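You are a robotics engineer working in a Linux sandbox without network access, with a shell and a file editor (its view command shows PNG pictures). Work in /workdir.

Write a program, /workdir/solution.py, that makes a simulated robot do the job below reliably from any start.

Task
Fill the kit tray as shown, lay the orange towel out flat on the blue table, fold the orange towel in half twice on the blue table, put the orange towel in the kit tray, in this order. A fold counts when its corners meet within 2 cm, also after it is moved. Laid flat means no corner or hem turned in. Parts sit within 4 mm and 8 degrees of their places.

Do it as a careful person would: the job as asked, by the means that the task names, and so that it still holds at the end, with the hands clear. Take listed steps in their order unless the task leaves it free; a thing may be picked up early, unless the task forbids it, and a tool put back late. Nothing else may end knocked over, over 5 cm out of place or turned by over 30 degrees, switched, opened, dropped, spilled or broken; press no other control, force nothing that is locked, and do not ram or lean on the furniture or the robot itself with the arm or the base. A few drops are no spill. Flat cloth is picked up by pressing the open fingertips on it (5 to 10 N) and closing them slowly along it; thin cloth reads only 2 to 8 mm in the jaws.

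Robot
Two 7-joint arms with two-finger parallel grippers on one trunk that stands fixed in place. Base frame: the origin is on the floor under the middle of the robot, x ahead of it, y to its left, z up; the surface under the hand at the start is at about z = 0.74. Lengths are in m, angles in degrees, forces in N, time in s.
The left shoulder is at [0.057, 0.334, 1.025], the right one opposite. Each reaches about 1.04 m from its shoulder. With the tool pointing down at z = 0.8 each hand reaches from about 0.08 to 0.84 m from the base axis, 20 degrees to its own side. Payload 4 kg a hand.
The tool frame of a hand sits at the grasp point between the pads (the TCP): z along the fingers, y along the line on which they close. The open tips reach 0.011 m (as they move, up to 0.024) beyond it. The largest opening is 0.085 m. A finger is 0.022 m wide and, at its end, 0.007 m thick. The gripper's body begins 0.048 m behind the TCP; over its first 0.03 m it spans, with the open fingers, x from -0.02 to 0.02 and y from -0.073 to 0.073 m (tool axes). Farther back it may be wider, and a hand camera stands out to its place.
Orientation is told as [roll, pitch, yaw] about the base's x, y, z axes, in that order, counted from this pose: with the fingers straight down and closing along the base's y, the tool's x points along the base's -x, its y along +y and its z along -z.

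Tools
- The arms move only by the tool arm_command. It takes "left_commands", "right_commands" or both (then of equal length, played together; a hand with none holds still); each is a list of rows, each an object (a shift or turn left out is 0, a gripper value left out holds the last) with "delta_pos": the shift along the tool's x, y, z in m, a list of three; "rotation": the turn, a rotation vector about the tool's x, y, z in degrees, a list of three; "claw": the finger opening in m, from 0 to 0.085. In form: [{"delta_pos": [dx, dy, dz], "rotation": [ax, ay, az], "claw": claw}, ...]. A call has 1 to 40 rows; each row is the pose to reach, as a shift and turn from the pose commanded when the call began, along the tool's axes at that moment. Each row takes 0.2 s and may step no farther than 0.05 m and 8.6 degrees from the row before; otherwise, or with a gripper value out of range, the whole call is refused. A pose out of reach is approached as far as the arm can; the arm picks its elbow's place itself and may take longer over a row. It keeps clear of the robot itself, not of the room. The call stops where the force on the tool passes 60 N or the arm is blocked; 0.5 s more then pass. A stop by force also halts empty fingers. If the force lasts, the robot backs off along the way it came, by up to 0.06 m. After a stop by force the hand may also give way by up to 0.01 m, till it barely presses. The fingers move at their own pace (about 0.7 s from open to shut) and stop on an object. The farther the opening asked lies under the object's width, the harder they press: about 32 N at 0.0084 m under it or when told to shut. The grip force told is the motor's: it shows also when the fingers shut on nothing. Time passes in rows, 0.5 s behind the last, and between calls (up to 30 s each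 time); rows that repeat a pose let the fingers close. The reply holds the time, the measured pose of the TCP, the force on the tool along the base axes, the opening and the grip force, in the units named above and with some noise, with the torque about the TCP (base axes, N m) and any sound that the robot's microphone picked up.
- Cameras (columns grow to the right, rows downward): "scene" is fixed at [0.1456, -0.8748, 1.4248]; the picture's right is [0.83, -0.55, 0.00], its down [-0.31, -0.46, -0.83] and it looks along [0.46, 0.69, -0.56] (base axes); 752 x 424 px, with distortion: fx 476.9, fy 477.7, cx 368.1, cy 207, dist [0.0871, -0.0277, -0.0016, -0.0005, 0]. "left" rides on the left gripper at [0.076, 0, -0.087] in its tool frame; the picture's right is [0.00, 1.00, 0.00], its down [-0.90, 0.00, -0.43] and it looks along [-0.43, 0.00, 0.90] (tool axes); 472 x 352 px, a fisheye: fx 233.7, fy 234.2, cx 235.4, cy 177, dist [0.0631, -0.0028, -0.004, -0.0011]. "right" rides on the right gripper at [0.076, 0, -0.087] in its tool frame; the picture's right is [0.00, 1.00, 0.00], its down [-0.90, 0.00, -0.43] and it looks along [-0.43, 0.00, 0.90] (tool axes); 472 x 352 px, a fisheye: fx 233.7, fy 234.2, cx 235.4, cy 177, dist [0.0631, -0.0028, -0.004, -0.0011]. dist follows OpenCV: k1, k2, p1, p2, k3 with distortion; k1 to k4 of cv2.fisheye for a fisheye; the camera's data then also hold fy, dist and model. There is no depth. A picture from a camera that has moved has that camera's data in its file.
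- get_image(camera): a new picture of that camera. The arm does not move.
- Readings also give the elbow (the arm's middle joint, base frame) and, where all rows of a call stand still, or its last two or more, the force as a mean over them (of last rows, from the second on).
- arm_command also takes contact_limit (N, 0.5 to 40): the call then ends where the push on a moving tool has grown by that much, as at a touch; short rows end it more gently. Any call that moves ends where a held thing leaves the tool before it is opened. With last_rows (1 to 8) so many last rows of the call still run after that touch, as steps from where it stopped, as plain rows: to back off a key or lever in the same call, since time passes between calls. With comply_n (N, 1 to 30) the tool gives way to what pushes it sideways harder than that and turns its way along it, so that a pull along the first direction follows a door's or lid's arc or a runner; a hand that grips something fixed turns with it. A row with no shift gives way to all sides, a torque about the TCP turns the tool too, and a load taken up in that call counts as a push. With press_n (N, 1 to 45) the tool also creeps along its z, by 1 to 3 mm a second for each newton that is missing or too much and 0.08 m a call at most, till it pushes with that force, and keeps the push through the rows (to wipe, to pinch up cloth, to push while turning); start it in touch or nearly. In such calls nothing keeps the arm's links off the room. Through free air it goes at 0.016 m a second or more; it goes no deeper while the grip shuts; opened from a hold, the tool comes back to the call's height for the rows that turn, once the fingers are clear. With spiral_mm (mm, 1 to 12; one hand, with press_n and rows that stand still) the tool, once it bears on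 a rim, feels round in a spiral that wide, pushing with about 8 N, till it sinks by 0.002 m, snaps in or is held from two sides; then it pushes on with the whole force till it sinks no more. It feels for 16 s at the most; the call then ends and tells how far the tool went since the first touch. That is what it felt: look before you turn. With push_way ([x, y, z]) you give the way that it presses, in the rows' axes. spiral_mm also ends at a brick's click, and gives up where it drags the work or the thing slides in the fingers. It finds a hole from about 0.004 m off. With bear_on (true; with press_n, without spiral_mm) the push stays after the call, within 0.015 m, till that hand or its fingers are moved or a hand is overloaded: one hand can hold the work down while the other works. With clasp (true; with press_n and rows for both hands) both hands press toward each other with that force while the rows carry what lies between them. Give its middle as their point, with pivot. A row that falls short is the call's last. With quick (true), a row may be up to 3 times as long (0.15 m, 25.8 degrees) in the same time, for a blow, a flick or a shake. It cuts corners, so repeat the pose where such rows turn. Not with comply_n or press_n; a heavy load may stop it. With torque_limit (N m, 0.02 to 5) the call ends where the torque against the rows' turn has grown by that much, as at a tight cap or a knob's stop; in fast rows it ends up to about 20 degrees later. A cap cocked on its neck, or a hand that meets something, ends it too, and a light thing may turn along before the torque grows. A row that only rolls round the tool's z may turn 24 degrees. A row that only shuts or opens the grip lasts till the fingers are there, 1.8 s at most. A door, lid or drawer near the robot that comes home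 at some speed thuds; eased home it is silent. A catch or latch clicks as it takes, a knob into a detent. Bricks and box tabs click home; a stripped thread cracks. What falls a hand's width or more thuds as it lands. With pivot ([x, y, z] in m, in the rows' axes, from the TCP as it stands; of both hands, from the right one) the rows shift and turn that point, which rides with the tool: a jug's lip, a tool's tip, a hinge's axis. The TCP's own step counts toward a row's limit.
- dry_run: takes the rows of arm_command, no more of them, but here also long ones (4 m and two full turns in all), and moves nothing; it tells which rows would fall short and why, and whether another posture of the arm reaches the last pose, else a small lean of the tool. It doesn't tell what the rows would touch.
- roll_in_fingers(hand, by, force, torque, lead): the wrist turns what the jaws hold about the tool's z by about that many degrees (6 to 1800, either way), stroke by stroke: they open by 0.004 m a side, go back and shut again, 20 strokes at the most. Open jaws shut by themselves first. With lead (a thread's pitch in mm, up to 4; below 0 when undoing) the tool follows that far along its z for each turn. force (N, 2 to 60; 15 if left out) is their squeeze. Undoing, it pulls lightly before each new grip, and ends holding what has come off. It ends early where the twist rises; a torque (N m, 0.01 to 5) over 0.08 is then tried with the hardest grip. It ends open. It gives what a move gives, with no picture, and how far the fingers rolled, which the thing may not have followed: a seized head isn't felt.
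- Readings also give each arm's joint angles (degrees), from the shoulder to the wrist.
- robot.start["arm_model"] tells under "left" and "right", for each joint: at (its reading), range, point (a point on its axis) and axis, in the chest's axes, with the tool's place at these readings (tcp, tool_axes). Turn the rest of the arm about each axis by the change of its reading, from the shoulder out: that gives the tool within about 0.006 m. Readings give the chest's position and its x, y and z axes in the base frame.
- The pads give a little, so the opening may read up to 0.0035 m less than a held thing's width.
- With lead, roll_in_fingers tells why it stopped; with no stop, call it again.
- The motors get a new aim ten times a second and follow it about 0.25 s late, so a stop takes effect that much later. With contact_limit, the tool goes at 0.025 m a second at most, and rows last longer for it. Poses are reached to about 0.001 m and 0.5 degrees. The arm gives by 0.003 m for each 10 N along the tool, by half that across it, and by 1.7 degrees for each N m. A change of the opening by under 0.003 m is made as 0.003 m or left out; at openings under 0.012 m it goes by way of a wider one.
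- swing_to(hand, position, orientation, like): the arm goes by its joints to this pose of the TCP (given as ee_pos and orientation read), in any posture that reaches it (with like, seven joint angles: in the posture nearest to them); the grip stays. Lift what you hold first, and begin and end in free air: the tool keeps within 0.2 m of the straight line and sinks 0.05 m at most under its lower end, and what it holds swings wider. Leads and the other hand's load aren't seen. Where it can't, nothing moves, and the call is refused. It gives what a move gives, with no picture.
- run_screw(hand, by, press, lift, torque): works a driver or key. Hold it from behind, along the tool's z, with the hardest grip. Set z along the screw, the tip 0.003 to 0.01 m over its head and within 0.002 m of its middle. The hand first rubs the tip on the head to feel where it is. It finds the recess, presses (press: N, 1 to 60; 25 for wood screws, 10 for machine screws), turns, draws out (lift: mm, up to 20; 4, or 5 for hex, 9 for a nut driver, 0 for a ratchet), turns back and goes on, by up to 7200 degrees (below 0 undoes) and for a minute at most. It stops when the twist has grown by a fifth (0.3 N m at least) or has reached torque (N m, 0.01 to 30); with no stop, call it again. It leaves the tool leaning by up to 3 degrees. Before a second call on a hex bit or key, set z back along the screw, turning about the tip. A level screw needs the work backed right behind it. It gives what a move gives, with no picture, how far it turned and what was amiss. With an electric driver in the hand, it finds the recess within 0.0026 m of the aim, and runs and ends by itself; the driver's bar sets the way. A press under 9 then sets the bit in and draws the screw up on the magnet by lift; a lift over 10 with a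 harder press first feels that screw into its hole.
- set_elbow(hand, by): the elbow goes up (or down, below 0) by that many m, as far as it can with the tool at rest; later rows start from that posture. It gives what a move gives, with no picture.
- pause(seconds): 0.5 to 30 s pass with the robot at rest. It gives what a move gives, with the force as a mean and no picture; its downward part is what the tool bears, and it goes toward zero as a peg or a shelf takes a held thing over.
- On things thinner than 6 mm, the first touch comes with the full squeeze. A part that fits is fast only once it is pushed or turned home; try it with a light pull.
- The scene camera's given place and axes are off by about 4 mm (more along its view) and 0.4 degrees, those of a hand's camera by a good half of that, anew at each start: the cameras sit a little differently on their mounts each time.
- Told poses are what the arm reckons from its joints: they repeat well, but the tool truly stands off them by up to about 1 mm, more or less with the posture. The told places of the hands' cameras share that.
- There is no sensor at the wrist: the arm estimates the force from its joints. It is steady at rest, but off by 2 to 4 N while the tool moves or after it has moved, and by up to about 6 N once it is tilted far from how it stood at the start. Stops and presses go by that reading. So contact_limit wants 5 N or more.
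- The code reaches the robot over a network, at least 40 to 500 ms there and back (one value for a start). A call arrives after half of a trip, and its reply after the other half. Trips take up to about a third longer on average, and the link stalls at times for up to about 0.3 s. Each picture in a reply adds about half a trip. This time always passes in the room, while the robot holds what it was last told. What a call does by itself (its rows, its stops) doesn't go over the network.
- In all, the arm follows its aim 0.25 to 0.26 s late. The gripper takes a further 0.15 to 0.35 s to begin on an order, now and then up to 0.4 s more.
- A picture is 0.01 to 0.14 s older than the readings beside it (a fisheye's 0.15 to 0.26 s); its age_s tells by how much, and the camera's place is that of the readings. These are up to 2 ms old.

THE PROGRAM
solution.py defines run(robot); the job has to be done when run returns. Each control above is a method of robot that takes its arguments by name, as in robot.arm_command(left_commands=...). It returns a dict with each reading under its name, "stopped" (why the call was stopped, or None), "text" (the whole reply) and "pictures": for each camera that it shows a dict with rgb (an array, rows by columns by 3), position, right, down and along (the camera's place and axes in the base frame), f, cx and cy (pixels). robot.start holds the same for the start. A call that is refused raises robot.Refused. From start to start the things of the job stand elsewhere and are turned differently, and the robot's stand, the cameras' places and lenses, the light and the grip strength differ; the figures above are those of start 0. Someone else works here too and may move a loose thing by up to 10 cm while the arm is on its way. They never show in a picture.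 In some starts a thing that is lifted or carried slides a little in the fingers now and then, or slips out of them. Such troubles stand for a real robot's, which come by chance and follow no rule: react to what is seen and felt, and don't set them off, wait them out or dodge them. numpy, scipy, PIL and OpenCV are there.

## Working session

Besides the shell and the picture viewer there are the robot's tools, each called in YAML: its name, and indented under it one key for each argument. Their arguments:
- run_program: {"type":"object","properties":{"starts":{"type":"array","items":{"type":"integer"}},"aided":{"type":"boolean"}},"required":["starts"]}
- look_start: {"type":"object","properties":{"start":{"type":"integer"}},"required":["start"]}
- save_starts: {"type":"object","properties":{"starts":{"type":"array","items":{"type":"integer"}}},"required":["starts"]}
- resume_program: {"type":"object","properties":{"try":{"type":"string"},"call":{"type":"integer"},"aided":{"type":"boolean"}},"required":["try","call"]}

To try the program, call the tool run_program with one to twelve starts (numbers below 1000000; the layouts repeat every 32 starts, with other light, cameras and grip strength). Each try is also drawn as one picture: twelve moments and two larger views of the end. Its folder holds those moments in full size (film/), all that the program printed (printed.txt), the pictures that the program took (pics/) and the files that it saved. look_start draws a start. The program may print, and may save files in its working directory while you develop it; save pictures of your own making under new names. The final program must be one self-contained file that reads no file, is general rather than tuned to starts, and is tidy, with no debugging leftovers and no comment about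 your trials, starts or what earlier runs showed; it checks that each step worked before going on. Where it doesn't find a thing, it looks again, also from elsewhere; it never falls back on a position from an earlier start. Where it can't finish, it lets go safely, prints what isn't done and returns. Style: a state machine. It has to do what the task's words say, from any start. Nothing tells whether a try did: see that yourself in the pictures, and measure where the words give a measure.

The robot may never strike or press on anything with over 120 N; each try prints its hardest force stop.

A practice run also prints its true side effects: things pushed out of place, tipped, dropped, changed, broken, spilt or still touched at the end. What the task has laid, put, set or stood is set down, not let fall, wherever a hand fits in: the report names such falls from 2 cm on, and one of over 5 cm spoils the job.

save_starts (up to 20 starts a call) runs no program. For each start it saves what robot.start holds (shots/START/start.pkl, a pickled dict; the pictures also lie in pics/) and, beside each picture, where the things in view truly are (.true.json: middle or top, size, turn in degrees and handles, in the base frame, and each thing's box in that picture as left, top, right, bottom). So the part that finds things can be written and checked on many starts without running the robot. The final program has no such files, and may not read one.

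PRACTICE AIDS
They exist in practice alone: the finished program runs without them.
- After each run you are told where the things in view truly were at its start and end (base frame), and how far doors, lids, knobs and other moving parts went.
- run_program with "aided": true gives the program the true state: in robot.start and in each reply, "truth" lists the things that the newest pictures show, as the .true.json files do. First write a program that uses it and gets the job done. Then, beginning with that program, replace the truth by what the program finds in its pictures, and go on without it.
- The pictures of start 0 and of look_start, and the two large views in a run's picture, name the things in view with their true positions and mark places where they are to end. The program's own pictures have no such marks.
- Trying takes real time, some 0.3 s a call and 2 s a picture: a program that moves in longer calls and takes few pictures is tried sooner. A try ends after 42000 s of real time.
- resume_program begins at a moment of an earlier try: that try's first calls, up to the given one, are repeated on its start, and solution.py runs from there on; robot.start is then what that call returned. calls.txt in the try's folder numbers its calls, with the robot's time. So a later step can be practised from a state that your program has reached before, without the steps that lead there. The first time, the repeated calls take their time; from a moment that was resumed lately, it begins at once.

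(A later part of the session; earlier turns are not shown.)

View /workdir/view/a.png

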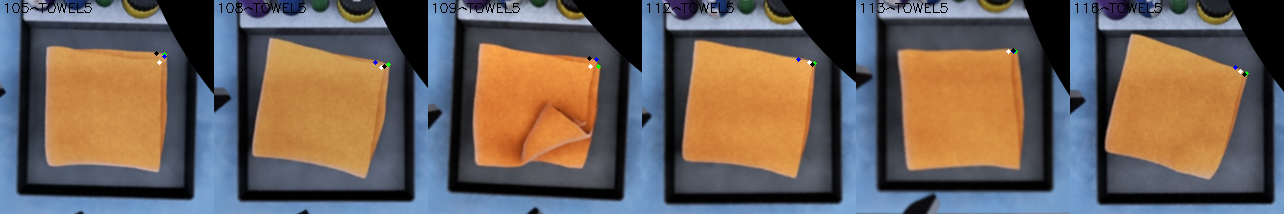

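```bash
cd /workdir && cat build.sh && wc -l src/*.py && cat src/f_job.py
```

```text
cat src/[a-z]_*.py > solution.py; python3 -m py_compile solution.py
  245 src/a_motion.py
  116 src/b_view.py
  368 src/c_things.py
  281 src/d_plan.py
  200 src/e_towel.py
  568 src/f_job.py
   67 src/z_debug.py
   54 src/z_trial.py
 1899 total

# ---------------------------------------------------------------- looking and travelling

TRAVEL_Z = 0.91
THINNEST_CLOTH, DOUBLED_CLOTH = 0.0012, 0.0062  # what one layer and two read at least in the jaws
# Ways to look at a spot, in order of preference: the hand's tilt and the slant of the line of sight.
FROM_ABOVE = ((12, 0), (22, 10), (32, 20), (42, 30), (55, 42))
OBLIQUELY = ((-5, -27), (35, 30), (45, 38), (10, -12), (55, 45))


class Robot(Arms):
    """The arms with their cameras."""

    def __init__(self, robot):
        super().__init__(robot)
        self.mount_error = {}

    def view(self, hand):
        picture = self.robot.get_image(camera=hand)["pictures"][hand]
        view = View(picture, self.pose(hand), np.clip(self.width(hand), 0, OPEN))
        return view.remounted(self.mount_error.get(hand, np.zeros(6)))

    @staticmethod
    def viewpoint(hand, target, height, turn=0.0, ways=FROM_ABOVE):
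        """A pose for looking at the target, turned as nearly as can be by that much from the arm's line."""
        for easing, (tilt, slant) in itertools.product((1, 0.7, 0.4, 0), ways):
            head = azimuth(target - SHOULDER[hand]) + easing * turn
            camera = target + height * (UP - np.tan(np.radians(slant)) * unit(head))
            pose = Pose.of_camera(camera, head, tilt)
            if in_reach(hand, pose):
                return pose
        raise Setback(f"the {hand} hand cannot look there")

    @staticmethod
    def rest_pose(hand):
        bearing = 55 * SIDE[hand]
        return Pose(at_height(SHOULDER[hand] + 0.54 * unit(bearing), 1.04), bearing, 15)

    def route(self, hand, goal):
        """A way over the tops of the things on the table that keeps the wrist away from the shoulder."""
        ends = self.pose(hand).raised_to(TRAVEL_Z), goal.raised_to(TRAVEL_Z)
        closest = min(0.54, *(flat_distance(pose.p, SHOULDER[hand]) for pose in ends))
        knots = [[*pose.p - SHOULDER[hand], wrist_turn(hand, pose), pose.tilt, pose.roll] for pose in ends]
        poses = []
        for x, y, z, turn, tilt, roll in np.linspace(*knots, 5):
            bearing, stretch = azimuth((x, y)), max(np.hypot(x, y), closest)
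            poses.append(Pose(SHOULDER[hand] + stretch * unit(bearing) + z * UP, bearing + turn, tilt, roll))
        return [*(within_reach(hand, pose) for pose in poses), goal]

    def travel(self, goals, claw=None):
        self.move({hand: self.route(hand, goal) for hand, goal in goals.items()}, claw=claw)
        if any(self.is_bent_back(hand) for hand in goals):
            raise Setback("an elbow has swung behind its shoulder")

    def rest(self, *hands):
        """Parks hands out to their own sides, in the plain posture."""
        routes = {hand: self.route(hand, self.rest_pose(hand)) for hand in hands
                  if flat_distance(self.pose(hand).p, self.rest_pose(hand).p) > 0.02}
        stopped = routes and self.follow(routes, claw=OPEN)
        for hand in hands:
            if stopped or self.is_twisted(hand):
                self.unwind(hand, self.rest_pose(hand))

    def make_way_for(self, hand):
        self.rest(*(other for other in HANDS if other != hand))

    def look(self, poses):
        """Pictures from the given pose of each hand."""
        self.travel(poses, claw=OPEN)
        self.stay(poses, [None])
        return [self.view(hand) for hand in poses]

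    def look_round(self, hand, target, height, turns, ways=FROM_ABOVE):
        self.make_way_for(hand)
        return [self.look({hand: self.viewpoint(hand, target, height, turn, ways)})[0] for turn in turns]

    def lower_until_touch(self, hand, depth, step=0.003):
        self.follow({hand: [self.pose(hand).shifted(-depth * UP)]}, step=step, contact_limit=7)

    def pinch(self, pinches, press, least_width=THINNEST_CLOTH):
        """Presses the open fingertips on the cloth and closes them slowly along it."""
        hands = [pinch.hand for pinch in pinches]
        opening = pinches[0].opening
        if not all(pinch.pose for pinch in pinches):
            raise Setback("the towel lies out of reach")
        self.travel({pinch.hand: pinch.pose.shifted(0.025 * UP) for pinch in pinches}, claw=opening)
        self.follow({pinch.hand: [pinch.pose.shifted(0.003 * UP)] for pinch in pinches}, step=0.005, contact_limit=12)
        self.stay(hands, [None] * 4, press_n=press)
        self.work_one_finger({pinch.hand: pinch.inward for pinch in pinches}, opening, 0.0, press_n=press)
        log("GRIP", [self.width(hand) for hand in hands])
        if min(self.width(hand) for hand in hands) < least_width:
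            self.release_cloth({pinch.hand: pinch.inward + 180 for pinch in pinches}, 0.04, -0.004)
            raise Setback("the fingers missed a layer of the towel")

    def hands_with_cloth(self):
        return [hand for hand in HANDS if THINNEST_CLOTH < self.width(hand) < 0.03]

    def carry_cloth(self, paths, step=0.03):
        self.move(paths, step=step)
        if not set(paths) <= set(self.hands_with_cloth()):
            raise Setback("the towel has slipped out")

    def release_cloth(self, outward, sweep, sink=0.0):
        """Opens each hand toward its azimuth, and strokes the cloth out that way with the other finger."""
        self.work_one_finger({hand: way + 180 for hand, way in outward.items()}, 0.004, 0.05)
        ends = {hand: reaching(hand, self.pose(hand).tips() + sweep * unit(way) - sink * UP, self.pose(hand).head)
                for hand, way in outward.items()}
        self.move({hand: [end, end.shifted(0.04 * UP)] for hand, end in ends.items()}, step=0.01)


def nearer_hand(point):
    return min(HANDS, key=lambda hand: flat_distance(point, SHOULDER[hand]))


# ---------------------------------------------------------------- the job

HANGING = 0.365
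# Depth on the table and height of the fingertips. The low hem is dragged first, so that it trails.
LAYING_BACK = ((0.3, HANGING), (0.42, HANGING), (0.42, 0.315), (0.32, 0.28), (0.16, 0.265), (0.22, HANGING),
               *[(0.42, HANGING)] * 3, (0.42, 0.315), (0.32, 0.285), (0.19, 0.17), (0.09, 0.05), (0.05, 0.01))
LAYING_FORTH = ((0.2, HANGING), (-0.05, HANGING), (-0.05, 0.27), (0.1, 0.25), (0.22, 0.15), (0.31, 0.05), (0.355, 0.01))
# Place along the table and height of the fingertips.
TRAILING_PATH = (0.1, 0.45), (0.25, 0.48), (0.25, 0.42), (0.13, 0.37), (-0.17, 0.07), (-0.25, 0.012)
# Distance short of the far hem, height of the fingertips and the left hand's turn.
FIRST_FOLD = (0.18, 0.06, -135), (0.2, 0.18, -100), (0.14, 0.15, -80), (0.08, 0.1, -65), (0.04, 0.05, -52), (0.024, 0.018, -45)
# Distance short of the right edge and height of the fingertips.
SECOND_FOLD = (0.28, 0.045), (0.23, 0.1), (0.17, 0.118), (0.11, 0.1), (0.067, 0.06), (0.053, 0.028)
# The first fold is laid a little to the right, as the second one pushes its inner layers out.
FOLD_SKEW = 0.01
HALF_HAND_GAP, SIDE_GRIP_FROM_CREASE = 0.145, 0.103
TRIES_PER_STEP = 30


class Job:
    """A state machine: each state is a method that returns the next state."""

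    def __init__(self, robot):
        self.robot = Robot(robot)
        self.refusal = robot.Refused
        self.checkpoint = self.get_bearings  # the state to go on from after a setback
        self.tries = 0  # spent on the present step
        self.table = self.tray = self.towel = self.transfer = self.held = None
        self.loose = {}  # the parts outside their pockets, as last seen
        self.filled, self.failed_poses = [], []
        self.by_near_hem, self.area_before, self.stalls = True, 0.0, 0  # of the last tries at spreading the towel
        self.towel_spot = None  # where the last move should have left the towel

    def run(self):
        state = self.get_bearings
        while state:
            log("STATE", state.__name__)
            try:
                state = state()
            except (Setback, self.refusal) as trouble:
                log("SETBACK", trouble)
                self.tries += 1
                state = None if state == self.give_up else self.recover
            if state and self.tries > TRIES_PER_STEP:
                state = self.give_up

    @property
    def variation(self):
        """A small shift that makes each new look a different one."""
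        return -0.06 * np.sin(2.0 * self.tries)

    def put_held_part_aside(self):
        robot, grasp = self.robot, self.held
        self.held = None
        if robot.width(grasp.hand) > grasp.span - 0.008:
            here = robot.pose(grasp.hand)
            terrain = self.terrain(without=grasp.part.kind)
            spots = nearest(terrain.free_spots(0.05), here.p, 30)
            if transfer := plan_set_down(grasp, here.tilt, spots, terrain):
                path = carry_path(grasp, here, transfer.place, terrain, clearance=0.025)
                robot.follow({grasp.hand: path + [transfer.place.shifted(0.025 * UP)]})
            robot.lower_until_touch(grasp.hand, 0.16, step=0.005)
        robot.stay([grasp.hand], [grasp.span + POCKET_PLAY, None])

    def clear_hands(self):
        for hand in HANDS:
            self.robot.follow({hand: [self.robot.pose(hand).raised_to(TRAVEL_Z + 0.02)]})
        self.robot.rest(*HANDS)

    def recover(self):
        """Sets down what is held, clears the hands and looks again."""
        if self.transfer:
            self.failed_poses += [self.transfer.grasp.pose, self.transfer.place]
            self.transfer = None
        if self.held:
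            self.put_held_part_aside()
        elif not self.wanted and self.robot.hands_with_cloth():
            return self.trail_towel
        self.clear_hands()
        return self.checkpoint

    def give_up(self):
        steps = [f"put the {kind.name} into its pocket" for kind in KIT if kind not in self.filled]
        reached = {self.check_first_fold: 1, self.check_second_fold: 1, self.check_stowed: 2}.get(self.checkpoint, 0)
        steps += ["lay the towel out flat", "fold the towel twice", "put the towel into the tray"][reached:]
        print("Not done: " + "; ".join(steps) + ".")
        if self.held:
            self.put_held_part_aside()
        for hand in () if self.wanted else self.robot.hands_with_cloth():
            self.robot.lower_until_touch(hand, self.robot.pose(hand).tips()[2] - TABLE_Z, step=0.005)
            self.robot.stay([hand], [0.05])
        self.clear_hands()

    def finish(self):
        self.clear_hands()
        print("Done: the tray is filled, and the towel lies folded in it.")

    def get_bearings(self):
        """Finds the table and the tray, and calibrates the camera that will work there."""
        robot = self.robot
        poses = {hand: Pose(np.array([0.55 + self.variation, 0.32 * SIDE[hand], 1.1]), 0, 20) for hand in HANDS}
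        for hand in HANDS:
            robot.unwind(hand, poses[hand])
        views = robot.look(poses)
        self.table = find_table(views)
        self.tray = find_tray(self.table, views)
        if not self.tray:
            raise Setback("the tray is not in sight")
        hand = nearer_hand(self.tray.origin)
        views = robot.look_round(hand, at_height(self.tray.origin, Tray.INSERT_Z), 0.23, (-80, 0, 80))
        robot.mount_error[hand] = calibrate(self.tray, views)
        self.see_tray([view.remounted(robot.mount_error[hand]) for view in views])
        return self.survey

    # ------------------------------------------------------------ filling the tray

    @property
    def wanted(self):
        """The next part on the card."""
        return next((kind for kind in KIT if kind not in self.filled), None)

    def terrain(self, without=None):
        parts = [seated(kind, self.tray) for kind in self.filled]
        parts += [part for kind, part in self.loose.items() if kind is not without]
        return Terrain(self.table, self.tray, parts, [self.towel.outline] if self.wanted else [], self.failed_poses)

    def see_tray(self, views):
        """Follows the tray, which is light and shifts. Returns whether it was seen."""
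        tray, share = max((fit_tray(self.tray, view) for view in views), key=lambda fit: fit[1])
        tray = tray if share > 0.45 else find_tray(self.table, views)
        self.tray = tray or self.tray
        check_tray(self, share)
        return tray is not None

    def survey(self):
        """Looks over the whole table."""
        robot, table = self.robot, self.table
        self.checkpoint, shift = self.survey, self.variation
        targets = {"left": table.point(0.22 + shift, table.left_end - 0.18 + shift),
                   "right": self.tray.point(-0.1 + shift, 0.0)}
        views = robot.look({hand: robot.viewpoint(hand, targets[hand], 0.44) for hand in HANDS})
        farther_in = targets["left"] - 0.27 * unit(table.ahead + 90)
        views += robot.look({"left": robot.viewpoint("left", farther_in, 0.44, turn=20)})
        self.see_tray(views)
        self.towel = Towel(table, views)
        for kind in KIT:
            if kind not in self.filled and (part := find_part(kind, views, table, self.tray)):
                self.loose[kind] = part
                check_part(self, part, "survey")
            elif kind is self.wanted:
                raise Setback(f"the {kind.name} is not in sight")
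        return self.choose_move

    def choose_move(self):
        """Looks closely at the next part, and ticks it off or plans its next move."""
        kind, rough = self.wanted, self.loose[self.wanted].middle
        views = self.robot.look_round(nearer_hand(rough), at_height(rough, 0.77), 0.25, (-45, 45), OBLIQUELY)
        part = find_part(kind, views, self.table, self.tray)
        if not part:
            raise Setback(f"the {kind.name} is not where it was")
        self.loose[kind] = part
        check_part(self, part, "close" + " SEATED" * part.is_seated)
        if part.is_seated:
            self.filled.append(self.loose.pop(kind).kind)
            self.tries, self.transfer, self.failed_poses = 0, None, []
            return self.survey if self.wanted else self.inspect_towel
        self.tries += 1
        self.transfer = plan_transfer(part, self.tray, self.terrain(without=kind))
        if not self.transfer:
            return self.nudge_part
        log("PLAN", self.transfer.grasp.hand, self.transfer.grasp.pose, self.transfer.place, self.transfer.cost, self.transfer.into_pocket)
        return self.pick_part

    def nudge_part(self):
        robot, kind = self.robot, self.wanted
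        nudge = plan_nudge(self.loose[kind], self.terrain(without=kind))
        if not nudge:
            raise Setback(f"no hand gets at the {kind.name}")
        hand, start = nudge.grasp.hand, nudge.grasp.pose
        robot.make_way_for(hand)
        robot.travel({hand: start.shifted(0.012 * UP)}, claw=NUDGE_OPENING)
        robot.lower_until_touch(hand, 0.03)
        stroke = [robot.pose(hand).shifted(nudge.place.p - start.p)] * 3
        robot.follow({hand: stroke}, step=0.002, press_n=6, push_way=(-UP @ start.axes).tolist())
        return self.choose_move

    def pick_part(self):
        robot, grasp = self.robot, self.transfer.grasp
        hand, kind = grasp.hand, self.wanted
        robot.make_way_for(hand)
        lift = UP * (grasp.part.points[:, 2].max() + 0.04 - grasp.pose.p[2])
        robot.travel({hand: grasp.pose.shifted(lift)}, claw=grasp.span + 0.03)
        robot.stay([hand], [None])
        match = Match(kind, robot.view(hand), self.tray)
        part = refine(grasp.part, [match], step=0.002)
        check_part(self, part, "again q%.2f" % match.quality(part))
        if match.quality(part) < 0.1 or flat_distance(part.middle, grasp.part.middle) > 0.012:
            raise Setback(f"the {kind.name} has moved")
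        turn = Rotation.from_matrix(part.axes @ grasp.part.axes.T)
        pose = Pose(part.middle + turn.apply(grasp.pose.p - grasp.part.middle),
                    grasp.pose.head + turn.as_rotvec(degrees=True)[2], grasp.pose.tilt)
        robot.move({hand: [pose.shifted(lift - 0.008 * UP)] * 2}, claw=grasp.opening)
        robot.move({hand: [pose]}, step=0.01, contact_limit=12)
        pose = robot.pose(hand)
        centring = pose.axes[:, 1] * ((pose.p - part.middle) @ pose.axes[:, 1])
        self.held = Grasp(hand, pose, part.moved(*centring))
        robot.stay([hand], [grasp.span + 0.004, grasp.span - 0.010, None])
        if not grasp.is_held_at(robot.width(hand)):
            raise Setback(f"the fingers did not close on the {kind.name}")
        return self.carry_part

    def check_hold(self):
        if not self.held.is_held_at(self.robot.width(self.held.hand)):
            raise Setback(f"the {self.wanted.name} has slipped out")

    def carry_part(self):
        robot, grasp, place = self.robot, self.held, self.transfer.place
        path = carry_path(grasp, grasp.pose, place, self.terrain(without=self.wanted))
        log("CARRY", len(path), np.round([p.p[2] - grasp.pose.p[2] for p in path[::3]], 3))
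        robot.move({grasp.hand: path}, step=0.025)
        self.check_hold()
        return self.insert_part if self.transfer.into_pocket else self.set_part_down

    def let_part_go(self):
        """Opens the fingers as far as the neighbours allow, and draws them up."""
        self.check_hold()
        robot, grasp, terrain = self.robot, self.held, self.terrain(without=self.wanted)
        pose = robot.pose(grasp.hand)
        roomy = (play for play in (0.02, 0.012, 0.007)
                 if terrain.overlap(pose.p + hand_points(grasp.span + play) @ pose.axes.T, 0.002) < 0.003)
        robot.stay([grasp.hand], [grasp.span + next(roomy, POCKET_PLAY), None])
        self.loose[self.wanted], self.held = grasp.carried_to(pose), None
        robot.move({grasp.hand: [robot.pose(grasp.hand).raised_to(TRAVEL_Z)]}, step=0.025)

    def set_part_down(self):
        hand = self.held.hand
        self.robot.move({hand: [self.transfer.place.shifted(0.013 * UP)]}, step=0.015)
        self.robot.lower_until_touch(hand, 0.025)
        self.let_part_go()
        return self.choose_move

    def insert_part(self):
        """Lowers the part into its pocket, feeling round for it if it lands on the rim."""
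        robot, grasp, kind = self.robot, self.held, self.wanted
        hand, before = grasp.hand, self.tray
        depth = Tray.INSERT_Z - Tray.SEAT_Z
        robot.stay([hand], [None])
        self.see_tray([robot.view(hand)])
        check_part(self, grasp.carried_to(robot.pose(hand)), "held")
        if flat_distance(before.pocket(kind), self.tray.pocket(kind)) > 0.015:
            raise Setback("the tray has moved")
        planned = self.transfer.place
        place = grasp.setting_on(self.tray.pocket(kind), planned.head + self.tray.ahead - before.ahead, planned.tilt)

        def left_to_go():
            log("DEPTH %.1f" % (1e3 * (robot.pose(hand).p[2] - place.p[2])))
            return robot.pose(hand).p[2] - place.p[2]

        above = place.shifted((depth + 0.015) * UP)
        robot.move({hand: [above.raised_to(robot.pose(hand).p[2]), above]}, step=0.015)
        robot.follow({hand: [above.shifted(-0.003 * UP), place.shifted(-0.006 * UP)]}, step=0.003, contact_limit=7)
        self.check_hold()
        if abs(left_to_go() - depth) < 0.007:
            robot.stay([hand], [None, None], press_n=10, spiral_mm=6, push_way=(-UP @ place.axes).tolist())
        if left_to_go() > depth - 0.007:
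            raise Setback(f"the {kind.name} does not go into its pocket")
        self.let_part_go()
        return self.choose_move

    # ------------------------------------------------------------ the towel

    @property
    def lane(self):
        """Where along the table the towel is laid: before the robot, but clear of the tray and the card."""
        return max(0.0, self.table.coordinates(self.tray.origin)[1] + 0.44)

    def see_towel(self, target, height, layers):
        views = self.robot.look_round(nearer_hand(self.tray.origin), target, height, (10, -45))
        self.towel = Towel(self.table, views, TABLE_Z + layers * LAYER / 2)
        self.towel_spot = self.towel.box.mean(0)
        check_towel(self, layers)
        return views

    def inspect_towel(self):
        self.checkpoint = self.inspect_towel
        self.see_tray(self.see_towel(self.table.point(0.19, self.lane + self.variation / 2), 0.45, layers=1))
        return self.fold_once if self.towel.is_flat else self.pick_towel_up

    def take_one_layer(self, pinches):
        robot = self.robot
        self.tries += 1
        self.checkpoint = self.inspect_towel
        robot.pinch(pinches, press=7 if pinches[0].slope else 5)
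        again = [pinch.on_top() for pinch in pinches if pinch.slope and robot.width(pinch.hand) > DOUBLED_CLOTH]
        if again and all(pinch.pose for pinch in again):
            robot.release_cloth({pinch.hand: pinch.inward + 180 for pinch in again}, 0.0)
            robot.pinch(again, press=5)
        robot.carry_cloth({pinch.hand: [robot.pose(pinch.hand).shifted(0.08 * UP)] for pinch in pinches})

    def pick_towel_up(self):
        """Takes the towel by the ends of a hem; where that has not helped, by the opposite hem, then by one corner."""
        gain = (self.towel.area - self.area_before) / (TOWEL_SIDE ** 2 - self.area_before)
        self.area_before = max(self.area_before, min(self.towel.area, 0.97 * TOWEL_SIDE ** 2))
        self.stalls = 0 if gain > 0.2 else self.stalls + 1
        sides = {0: (True, False), 1: (not self.by_near_hem,)}.get(self.stalls, ())
        if hem := plan_hem(self.towel, self.terrain(), sides):
            pinches, self.by_near_hem = hem
            self.take_one_layer(pinches)
            return self.spread_towel
        pinch = plan_single_pinch(self.towel, self.terrain())
        self.robot.make_way_for(pinch.hand)
        self.take_one_layer([pinch])
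        return self.trail_towel

    def undo_first_fold(self):
        far_right, far_left = self.towel.outermost[2:]
        self.by_near_hem, self.area_before = False, 0.0
        self.take_one_layer([Pinch.of_corner(*choice).on_top() for choice in zip(HANDS, (far_left, far_right))])
        return self.spread_towel

    def undo_both_folds(self):
        self.take_one_layer([Pinch.of_middle("right", self.towel)])
        return self.trail_towel

    def spread_towel(self):
        """Lets the towel hang, draws its hem taut, and lays it down with that hem last."""
        robot, table = self.robot, self.table
        stations, turn = (LAYING_BACK, 45) if self.by_near_hem else (LAYING_FORTH, -45)

        def paths(half_gap, stations):
            return {hand: [reaching(hand, table.point(depth, self.lane + side * half_gap, TABLE_Z + height),
                                    table.ahead + side * turn) for depth, height in stations]
                    for hand, side in SIDE.items()}

        robot.carry_cloth(paths(0.125, stations[:2]))
        robot.follow({hand: [robot.pose(hand).shifted(0.022 * side * unit(table.ahead + 90))]
                      for hand, side in SIDE.items()}, step=0.002, contact_limit=5)
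        half_gap = flat_distance(*(robot.pose(hand).tips() for hand in HANDS)) / 2
        log("GAP %.3f" % half_gap, robot.width("left"), robot.width("right"))
        robot.carry_cloth(paths(half_gap, stations[2:]))
        robot.release_cloth({hand: table.ahead + side * (turn + 90) for hand, side in SIDE.items()}, 0.04, 0.005)
        return self.inspect_towel

    def trail_towel(self):
        """Lets the towel hang from one hand and draws it out along the table, which brings a hem to light."""
        robot, table = self.robot, self.table
        self.checkpoint, self.area_before = self.inspect_towel, 0.0
        hand, *others = robot.hands_with_cloth()
        if others:
            robot.stay(others, [0.05])
        here = robot.pose(hand)
        robot.carry_cloth({hand: [reaching(hand, here.tips() + 0.05 * UP, here.head)]})
        robot.make_way_for(hand)
        side = SIDE[hand]
        robot.carry_cloth({hand: [reaching(hand, table.point(0.2, self.lane + 0.03 + side * along, TABLE_Z + height),
                                           table.ahead) for along, height in TRAILING_PATH]})
        robot.release_cloth({hand: table.ahead - 90 * side}, 0.04)
        return self.inspect_towel

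    def glance(self, hand, layers, find, expected):
        """Where a corner or an edge of the towel lies by now, as a hand sees it in mid-fold."""
        self.robot.stay([hand], [None])
        seen = find(Towel(self.table, [self.robot.view(hand)], TABLE_Z + layers * LAYER / 2), expected)
        check_glance(self, hand, layers, seen, expected)
        return seen if flat_distance(seen, expected) < 0.1 / layers else expected

    def fold_once(self):
        """Lifts the near corners, which draws the far hem into easy reach, and lays them on its corners."""
        robot, ahead = self.robot, unit(self.table.ahead)
        near_left, near_right, far_right, far_left = self.towel.outermost
        robot.pinch([Pinch(hand, corner.point, corner.inward, wrap(corner.inward - 90 * SIDE[hand]))
                     for hand, corner in zip(HANDS, (near_left, near_right))], press=7)

        def paths(left, right, stations):
            hem = Frame((left + right) / 2, azimuth(left - right) - 90)
            return {hand: [reaching(hand, hem.point(-short, side * HALF_HAND_GAP - FOLD_SKEW, TABLE_Z + height),
                                    hem.ahead + side * turn) for short, height, turn in stations]
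                    for hand, side in SIDE.items()}

        ends = [corner.point - 0.155 * ahead for corner in (far_left, far_right)]
        robot.carry_cloth(paths(*ends, FIRST_FOLD[:-2]))
        ends = [self.glance(hand, 1, Towel.corner_near, end) for hand, end in zip(HANDS, ends)]
        robot.carry_cloth(paths(*ends, FIRST_FOLD[-2:]), step=0.02)
        robot.release_cloth({hand: robot.pose(hand).head + 90 * side for hand, side in SIDE.items()}, 0.05, 0.007)
        self.towel_spot = np.mean(ends, axis=0) - TOWEL_SIDE / 4 * ahead
        return self.check_first_fold

    def check_first_fold(self):
        self.checkpoint = self.check_first_fold
        self.see_towel(self.towel_spot, 0.33, layers=2)
        return self.fold_again if self.towel.is_folded_once else self.undo_first_fold

    def fold_again(self):
        """Takes both layers at the left edge and lays them on the right one."""
        robot, hand = self.robot, "left"
        crease = [corner.point for corner in self.towel.outermost[:2]]
        rightward = azimuth(crease[1] - crease[0])
        start, end = (self.towel.edge_near(point + SIDE_GRIP_FROM_CREASE * unit(rightward + 90)) for point in crease)
        pinch = Pinch(hand, start, rightward, rightward + 90, opening=0.056, gap=0.008, slope=9)
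        robot.make_way_for(hand)
        robot.pinch([pinch], press=10, least_width=DOUBLED_CLOTH)

        def path(edge, stations):
            return {hand: [reaching(hand, edge - short * unit(rightward) + height * UP, pinch.head)
                           for short, height in stations]}

        robot.carry_cloth(path(end, SECOND_FOLD[:-2]), step=0.02)
        shift = (self.glance(hand, 3, Towel.edge_near, end) - end) @ unit(rightward)
        robot.carry_cloth(path(end + shift * unit(rightward), SECOND_FOLD[-2:]), step=0.02)
        robot.release_cloth({hand: rightward}, 0.045, 0.003)
        self.towel_spot = self.towel_spot + TOWEL_SIDE / 4 * unit(rightward)
        return self.check_second_fold

    def check_second_fold(self):
        self.checkpoint = self.check_second_fold
        self.see_towel(self.towel_spot, 0.28, layers=4)
        return self.stow_towel if self.towel.is_folded_twice else self.undo_both_folds

    def stow_towel(self):
        """Takes the towel by its four corners, and lays it into the tray with these last."""
        robot, hand, box = self.robot, "right", self.towel.box
        if not self.see_tray(robot.look_round(hand, self.tray.point(-0.08, self.variation), 0.3, (0,))):
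            raise Setback("the tray is not in sight")
        inward = azimuth(box[0] - box[1]) + 45
        pinch = Pinch(hand, self.towel.outermost[2].point, inward, inward - 90, opening=0.082, gap=0.004, slope=8)
        robot.pinch([pinch], press=12, least_width=0.008)
        tips = robot.pose(hand).tips()
        last = 0.01 - flat_distance(tips, box.mean(0))

        def over_diagonal(along, height):
            return self.tray.bed_middle + along * unit(self.tray.ahead + 45) + height * UP

        lifted = reaching(hand, tips + 0.12 * unit(inward) + 0.25 * UP, pinch.head)
        hanging = reaching(hand, over_diagonal(last + 0.165, 0.26), self.tray.ahead - 45)
        robot.carry_cloth({hand: [lifted, hanging, hanging]}, step=0.018)
        self.see_tray([robot.view(hand)])
        head = self.tray.ahead - 45
        stations = (last + 0.163, 0.26), (last + 0.163, 0.185), (last, 0.029)
        robot.carry_cloth({hand: [reaching(hand, over_diagonal(*station), head) for station in stations]}, step=0.018)
        robot.work_one_finger({hand: head + 90}, 0.012, pinch.opening)
        robot.move({hand: [robot.pose(hand).shifted(0.08 * UP)]}, step=0.02)
        return self.check_stowed

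    def check_stowed(self):
        self.checkpoint = self.check_stowed
        self.see_tray(self.see_towel(self.tray.bed_middle, 0.28, layers=5))
        is_stowed = self.towel.is_folded_twice and self.tray.bed_holds(self.towel.outline)
        return self.finish if is_stowed else self.undo_both_folds


def run(robot):
    try: Trial(Spy(robot)).run()
    except Exception: log(__import__('traceback').format_exc())
```

```bash
cd /workdir && cat dev/stow5_var.py dev/var_head.py dev/layouts.py dev/trial_cycles.py && cat src/z_debug.py
```

```text
    relaid = False
    def check_stowed(s):
        Job.check_stowed(s)
        if s.relaid: return None
        s.relaid = True
        robot, hand = s.robot, 'right'; c = s.towel.outermost[1 if s.turn else 2]; inward = azimuth(s.towel.box.mean(0) - c.point)
        pinch = Pinch(hand, c.point, inward, inward - 90, opening=.082, gap=0.004, slope=8)
        robot.pinch([pinch], press=12, least_width=0.008)
        robot.carry_cloth({hand: [reaching(hand, at_height(robot.pose(hand).tips(), TABLE_Z + .045), pinch.head)]}, step=0.018)
        robot.work_one_finger({hand: inward}, 0.012, pinch.opening)
        robot.move({hand: [robot.pose(hand).shifted(0.08 * UP)]}, step=0.02)
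        return s.check_stowed
    def stow_towel(self):
        robot, hand, box, v = self.robot, "right", self.towel.box, self.v
        self.see_tray(robot.look_round(hand, self.tray.point(-0.08, self.variation), 0.3, (0,)))
        drag = v != 2; self.turn = 0 if drag else -90; H = (.045, .029, .045, .035)[v]
        packet = Frame(box.mean(0), azimuth(box[0] - box[1]) - 90); bed = Frame(self.tray.bed_middle, self.tray.ahead + self.turn)
        inward = packet.ahead + 135
        pinch = Pinch(hand, self.towel.outermost[2].point, inward, inward - 90, opening=.082, gap=0.004, slope=8)
        robot.pinch([pinch], press=12, least_width=0.008)
        tips = robot.pose(hand).tips(); L = .17
        x, y = packet.coordinates(tips); head = bed.ahead + 45 + 18 * drag
        over = lambda along, height: bed.point(x, y, TABLE_Z + height) + (along + .008) * unit(bed.ahead + 135)
        if drag:
            on = lambda dy, h, dx=-.005: reaching(hand, bed.point(x + dx, y + dy, TABLE_Z + h), head)
            first = [reaching(hand, tips + .02 * UP, pinch.head), on(.26, .05), on(.19, .075), on(.12, .07)]
            second = [on(.02, .06), on(0.005, H)]
            if v == 1: second = [on(0, .06), on(-.02, H, .005), on(.005, H)]
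            if v == 3: second[1] = second[1].leaning(head - 90, 25)
        else:
            second = [reaching(hand, over(a, h), head) for a, h in [(L - .007, L + .09), (L - .007, L + .015), (0, H)]]
            first = [reaching(hand, tips + .7 * L * unit(inward) + .25 * UP, pinch.head)] + second[:1] * 2
        robot.carry_cloth({hand: first}, step=0.018)
        robot.carry_cloth({hand: second}, step=0.018)
        robot.view(hand)
        robot.work_one_finger({hand: head + 90}, 0.012, pinch.opening)
        robot.view(hand)
        robot.move({hand: [robot.pose(hand).shifted(0.08 * UP)]}, step=0.02)
        return self.check_stowed
class Trial(Job):
    looks = 0
    def __init__(s, robot):
        s.layout = np.linalg.norm(LAYOUTS - robot.truth['orange towel']['centre'][:2], axis=1).argmin(); s.v = s.layout % 4
        log('SETBACK V%d' % s.v); Job.__init__(s, robot)
    def close_up(s, corners):
        r = s.robot; r.look({hand: r.viewpoint(hand, c.point, 0.17) for hand, c in corners.items()}); log('CLOSE', len(corners))
    def inspect_towel(s):
        s.looks += 1
        return Job.inspect_towel(s) if s.looks < 9 else None
    def check_second_fold(s):
        n = Job.check_second_fold(s); s.close_up({'right': s.towel.outermost[2]}); return n
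    def check_stowed(s):
        n = Job.check_stowed(s); s.close_up({'right': s.towel.outermost[1 if s.turn else 2]})
LAYOUTS=np.array([[0.661, 0.061], [0.589, 0.009], [0.495, 0.636], [0.59, 0.073], [0.73, 0.123], [0.692, 0.166], [0.682, -0.016], [0.667, 0.198], [0.647, 0.055], [0.628, 0.052], [0.673, 0.144], [0.679, 0.124], [0.767, 0.047], [0.747, 0.222], [0.634, 0.036], [0.671, 0.072], [0.719, 0.194], [0.706, -0.001], [0.607, -0.036], [0.625, 0.18], [0.712, 0.057], [0.649, 0.238], [0.661, 0.164], [0.616, 0.044], [0.668, 0.114], [0.609, 0.004], [0.739, 0.081], [0.683, 0.106], [0.633, 0.089], [0.612, 0.015], [0.66, 0.089], [0.643, -0.006]])
class Trial(Job):
    """Full job; then undoes and repeats once (undoing also the first fold)."""
    cycles = looks = 0; undone = False
    def close_up(s, corners):
        r = s.robot; r.look({hand: r.viewpoint(hand, c.point, 0.17) for hand, c in corners.items()}); log('CLOSE', len(corners))
    def finish(s):
        s.cycles += 1; log('DONE')
        return s.undo_both_folds if s.cycles < CYCLES else Job.finish(s)
    def inspect_towel(s):
        s.looks += 1
        return Job.inspect_towel(s) if s.looks < 9 else None
    def check_first_fold(s):
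        n = Job.check_first_fold(s)
        if s.cycles and not s.undone: s.undone = True; return s.undo_first_fold
        return n
    def check_second_fold(s):
        n = Job.check_second_fold(s); s.close_up({'right': s.towel.outermost[2]}); return n
    def check_stowed(s):
        n = Job.check_stowed(s); s.close_up({'right': s.towel.outermost[1]}); return n
CYCLES = 2

# ---- development only
import builtins, pickle, time as _time
_LOG = open('log.txt', 'w')
def log(*a): builtins.print(*a, file=_LOG, flush=True)
np.set_printoptions(precision=4, suppress=True, linewidth=200)
class Spy:
    def __init__(s, robot):
        s.r = robot; s.start = robot.start; s.Refused = robot.Refused; s.n = 0; s.truth = {}; s.truths = {}; s.note(robot.start)
    def note(s, r):
        for t in r.get('truth') or []:
            s.truth[t['name'] + ('_top' if 'top' in t else '')] = t
        if r.get('pictures'):
            pass
    def __getattr__(s, name):
        def call(**kw):
            try: r = getattr(s.r, name)(**kw)
            except s.r.Refused as e:
                log('   REFUSED', name, e); raise
            s.n += 1; s.note(r)
            if name == 'get_image': log('   #%d pic %s' % (s.n, kw['camera']))
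            elif 'time' in r:
                hs = [h for h in HANDS if h + '_commands' in kw or kw.get('hand') == h]
                ex = [l for l in r['text'].split('\n') if not l.startswith(('left_', 'right_', 'chest', 'time', 'truth', 'left joints', 'right joints'))]
                o = {k: v for k, v in kw.items() if not k.endswith('_commands') and k not in ('hand', 'position', 'orientation', 'like', 'push_way')}
                for h in hs:
                    log('   #%d %.1f' % (s.n, r['time']), h[0], r[h + '_ee_pos'], r[h + '_orientation'], 'F', r[h + '_contact_force'], 'w', r[h + '_width'], r[h + '_grasp_force'], 'q', [round(q) for q in r[h + '_joint angles']], o or '', ex or '')
            return r
        return call
Pose.__repr__ = lambda s: '<%.3f %.3f %.3f h%.0f t%.0f r%.0f>' % (*s.p, s.head, s.tilt, s.roll)
def check_tray(job, share):
    t = job.robot.robot.truth.get('kit tray_top')
    if t: log('TRAY share %.2f' % share, ((job.tray.origin - t['top'] - .157 * unit(t['yaw'] + 90))[:2] * 1e3).round(1), '%.1f' % (job.tray.ahead - t['yaw'] - 90))
def check_part(job, part, tag):
    t = job.robot.robot.truth.get(part.kind.name)
    if t: log('PART', part.kind.name[:5], tag, ((part.middle - t['centre']) * 1e3).round(1), 'lean %.0f/%.0f' % (part.lean, t['tilt']), '' if part.kind.is_round else 'yaw %.0f' % wrap(azimuth(part.axes[:, 0]) - t['yaw'], 180))
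    else: log('PART', part.kind.name[:5], tag, part.middle, 'lean %.0f' % part.lean)
def check_held(job):
    if job.robot.robot.truth:
        job.robot.view(job.held.hand); check_part(job, job.held.carried_to(job.robot.pose(job.held.hand)), 'held')
_SHOTS = {}
_view = Robot.view
def _spy_view(s, hand, *a, **k):
    v = _view(s, hand, *a, **k); p = v.pose
    _SHOTS[s.robot.n] = dict(hand=hand, pose=(p.p, p.head, p.tilt, p.roll), width=v.width, mount=s.mount_error.get(hand, np.zeros(6)), truth=dict(s.robot.truth))
    pickle.dump(_SHOTS, open('views.pkl', 'wb'))
    return v
Robot.view = _spy_view
def check_towel(job, layers):
    t = job.robot.robot.truth.get('orange towel'); tw = job.towel
    log('TABLE', *job.table.origin[:2], job.table.ahead, job.lane)
    head = 'TOWEL%d area %.2f size %.0f %.0f' % (layers, tw.area / .35**2, *np.multiply(tw.size, 1e3))
    if not t: return log(head)
    c = np.array(t['own_corners']); side = np.linalg.norm(c - np.roll(c, -1, 0), axis=1)
    if layers == 1:
        job.order = [np.linalg.norm(c - p, axis=1).argmin() for p in tw.box]
        return log(head, 'open %.2f top %.0f' % (t['lies_open'], 1e3 * (t['top_z'] - .74)), 'sides', np.int32(side * 1e3))
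    c = c[job.order][::-1]; f = azimuth(tw.box[0] - tw.box[1]) - 90 + getattr(job, 'turn', -90) * (layers == 5)
    off = lambda i, j: '(%.0f %.0f)' % tuple(1e3 * np.array(Frame(c[j], f).coordinates(c[i])))
    if layers == 2: log(head, 'L', off(3, 0), 'R', off(2, 1), 'top %.0f' % (1e3 * (t['top_z'] - .74)))
    else: log(head, off(3, 0), off(2, 0), off(1, 0), 'MAX %.0f' % (1e3 * max(flat_distance(a, b) for a in c for b in c)), 'z', np.int32(1e3 * (c[[0, 3, 2, 1], 2] - .74)))
def check_glance(job, hand, layers, seen, expected):
    t = job.robot.robot.truth.get('orange towel'); f = lambda v: '(%.0f %.0f)' % tuple(v[:2] * 1e3)
    extra = ''
    if t and layers == 1: extra = 'true' + f(np.array(t['own_corners'])[job.order][3 - HANDS.index(hand)] - seen)
    log('GLANCE', hand[0], f(seen - expected), extra)
Job.snap = lambda *a: None
```

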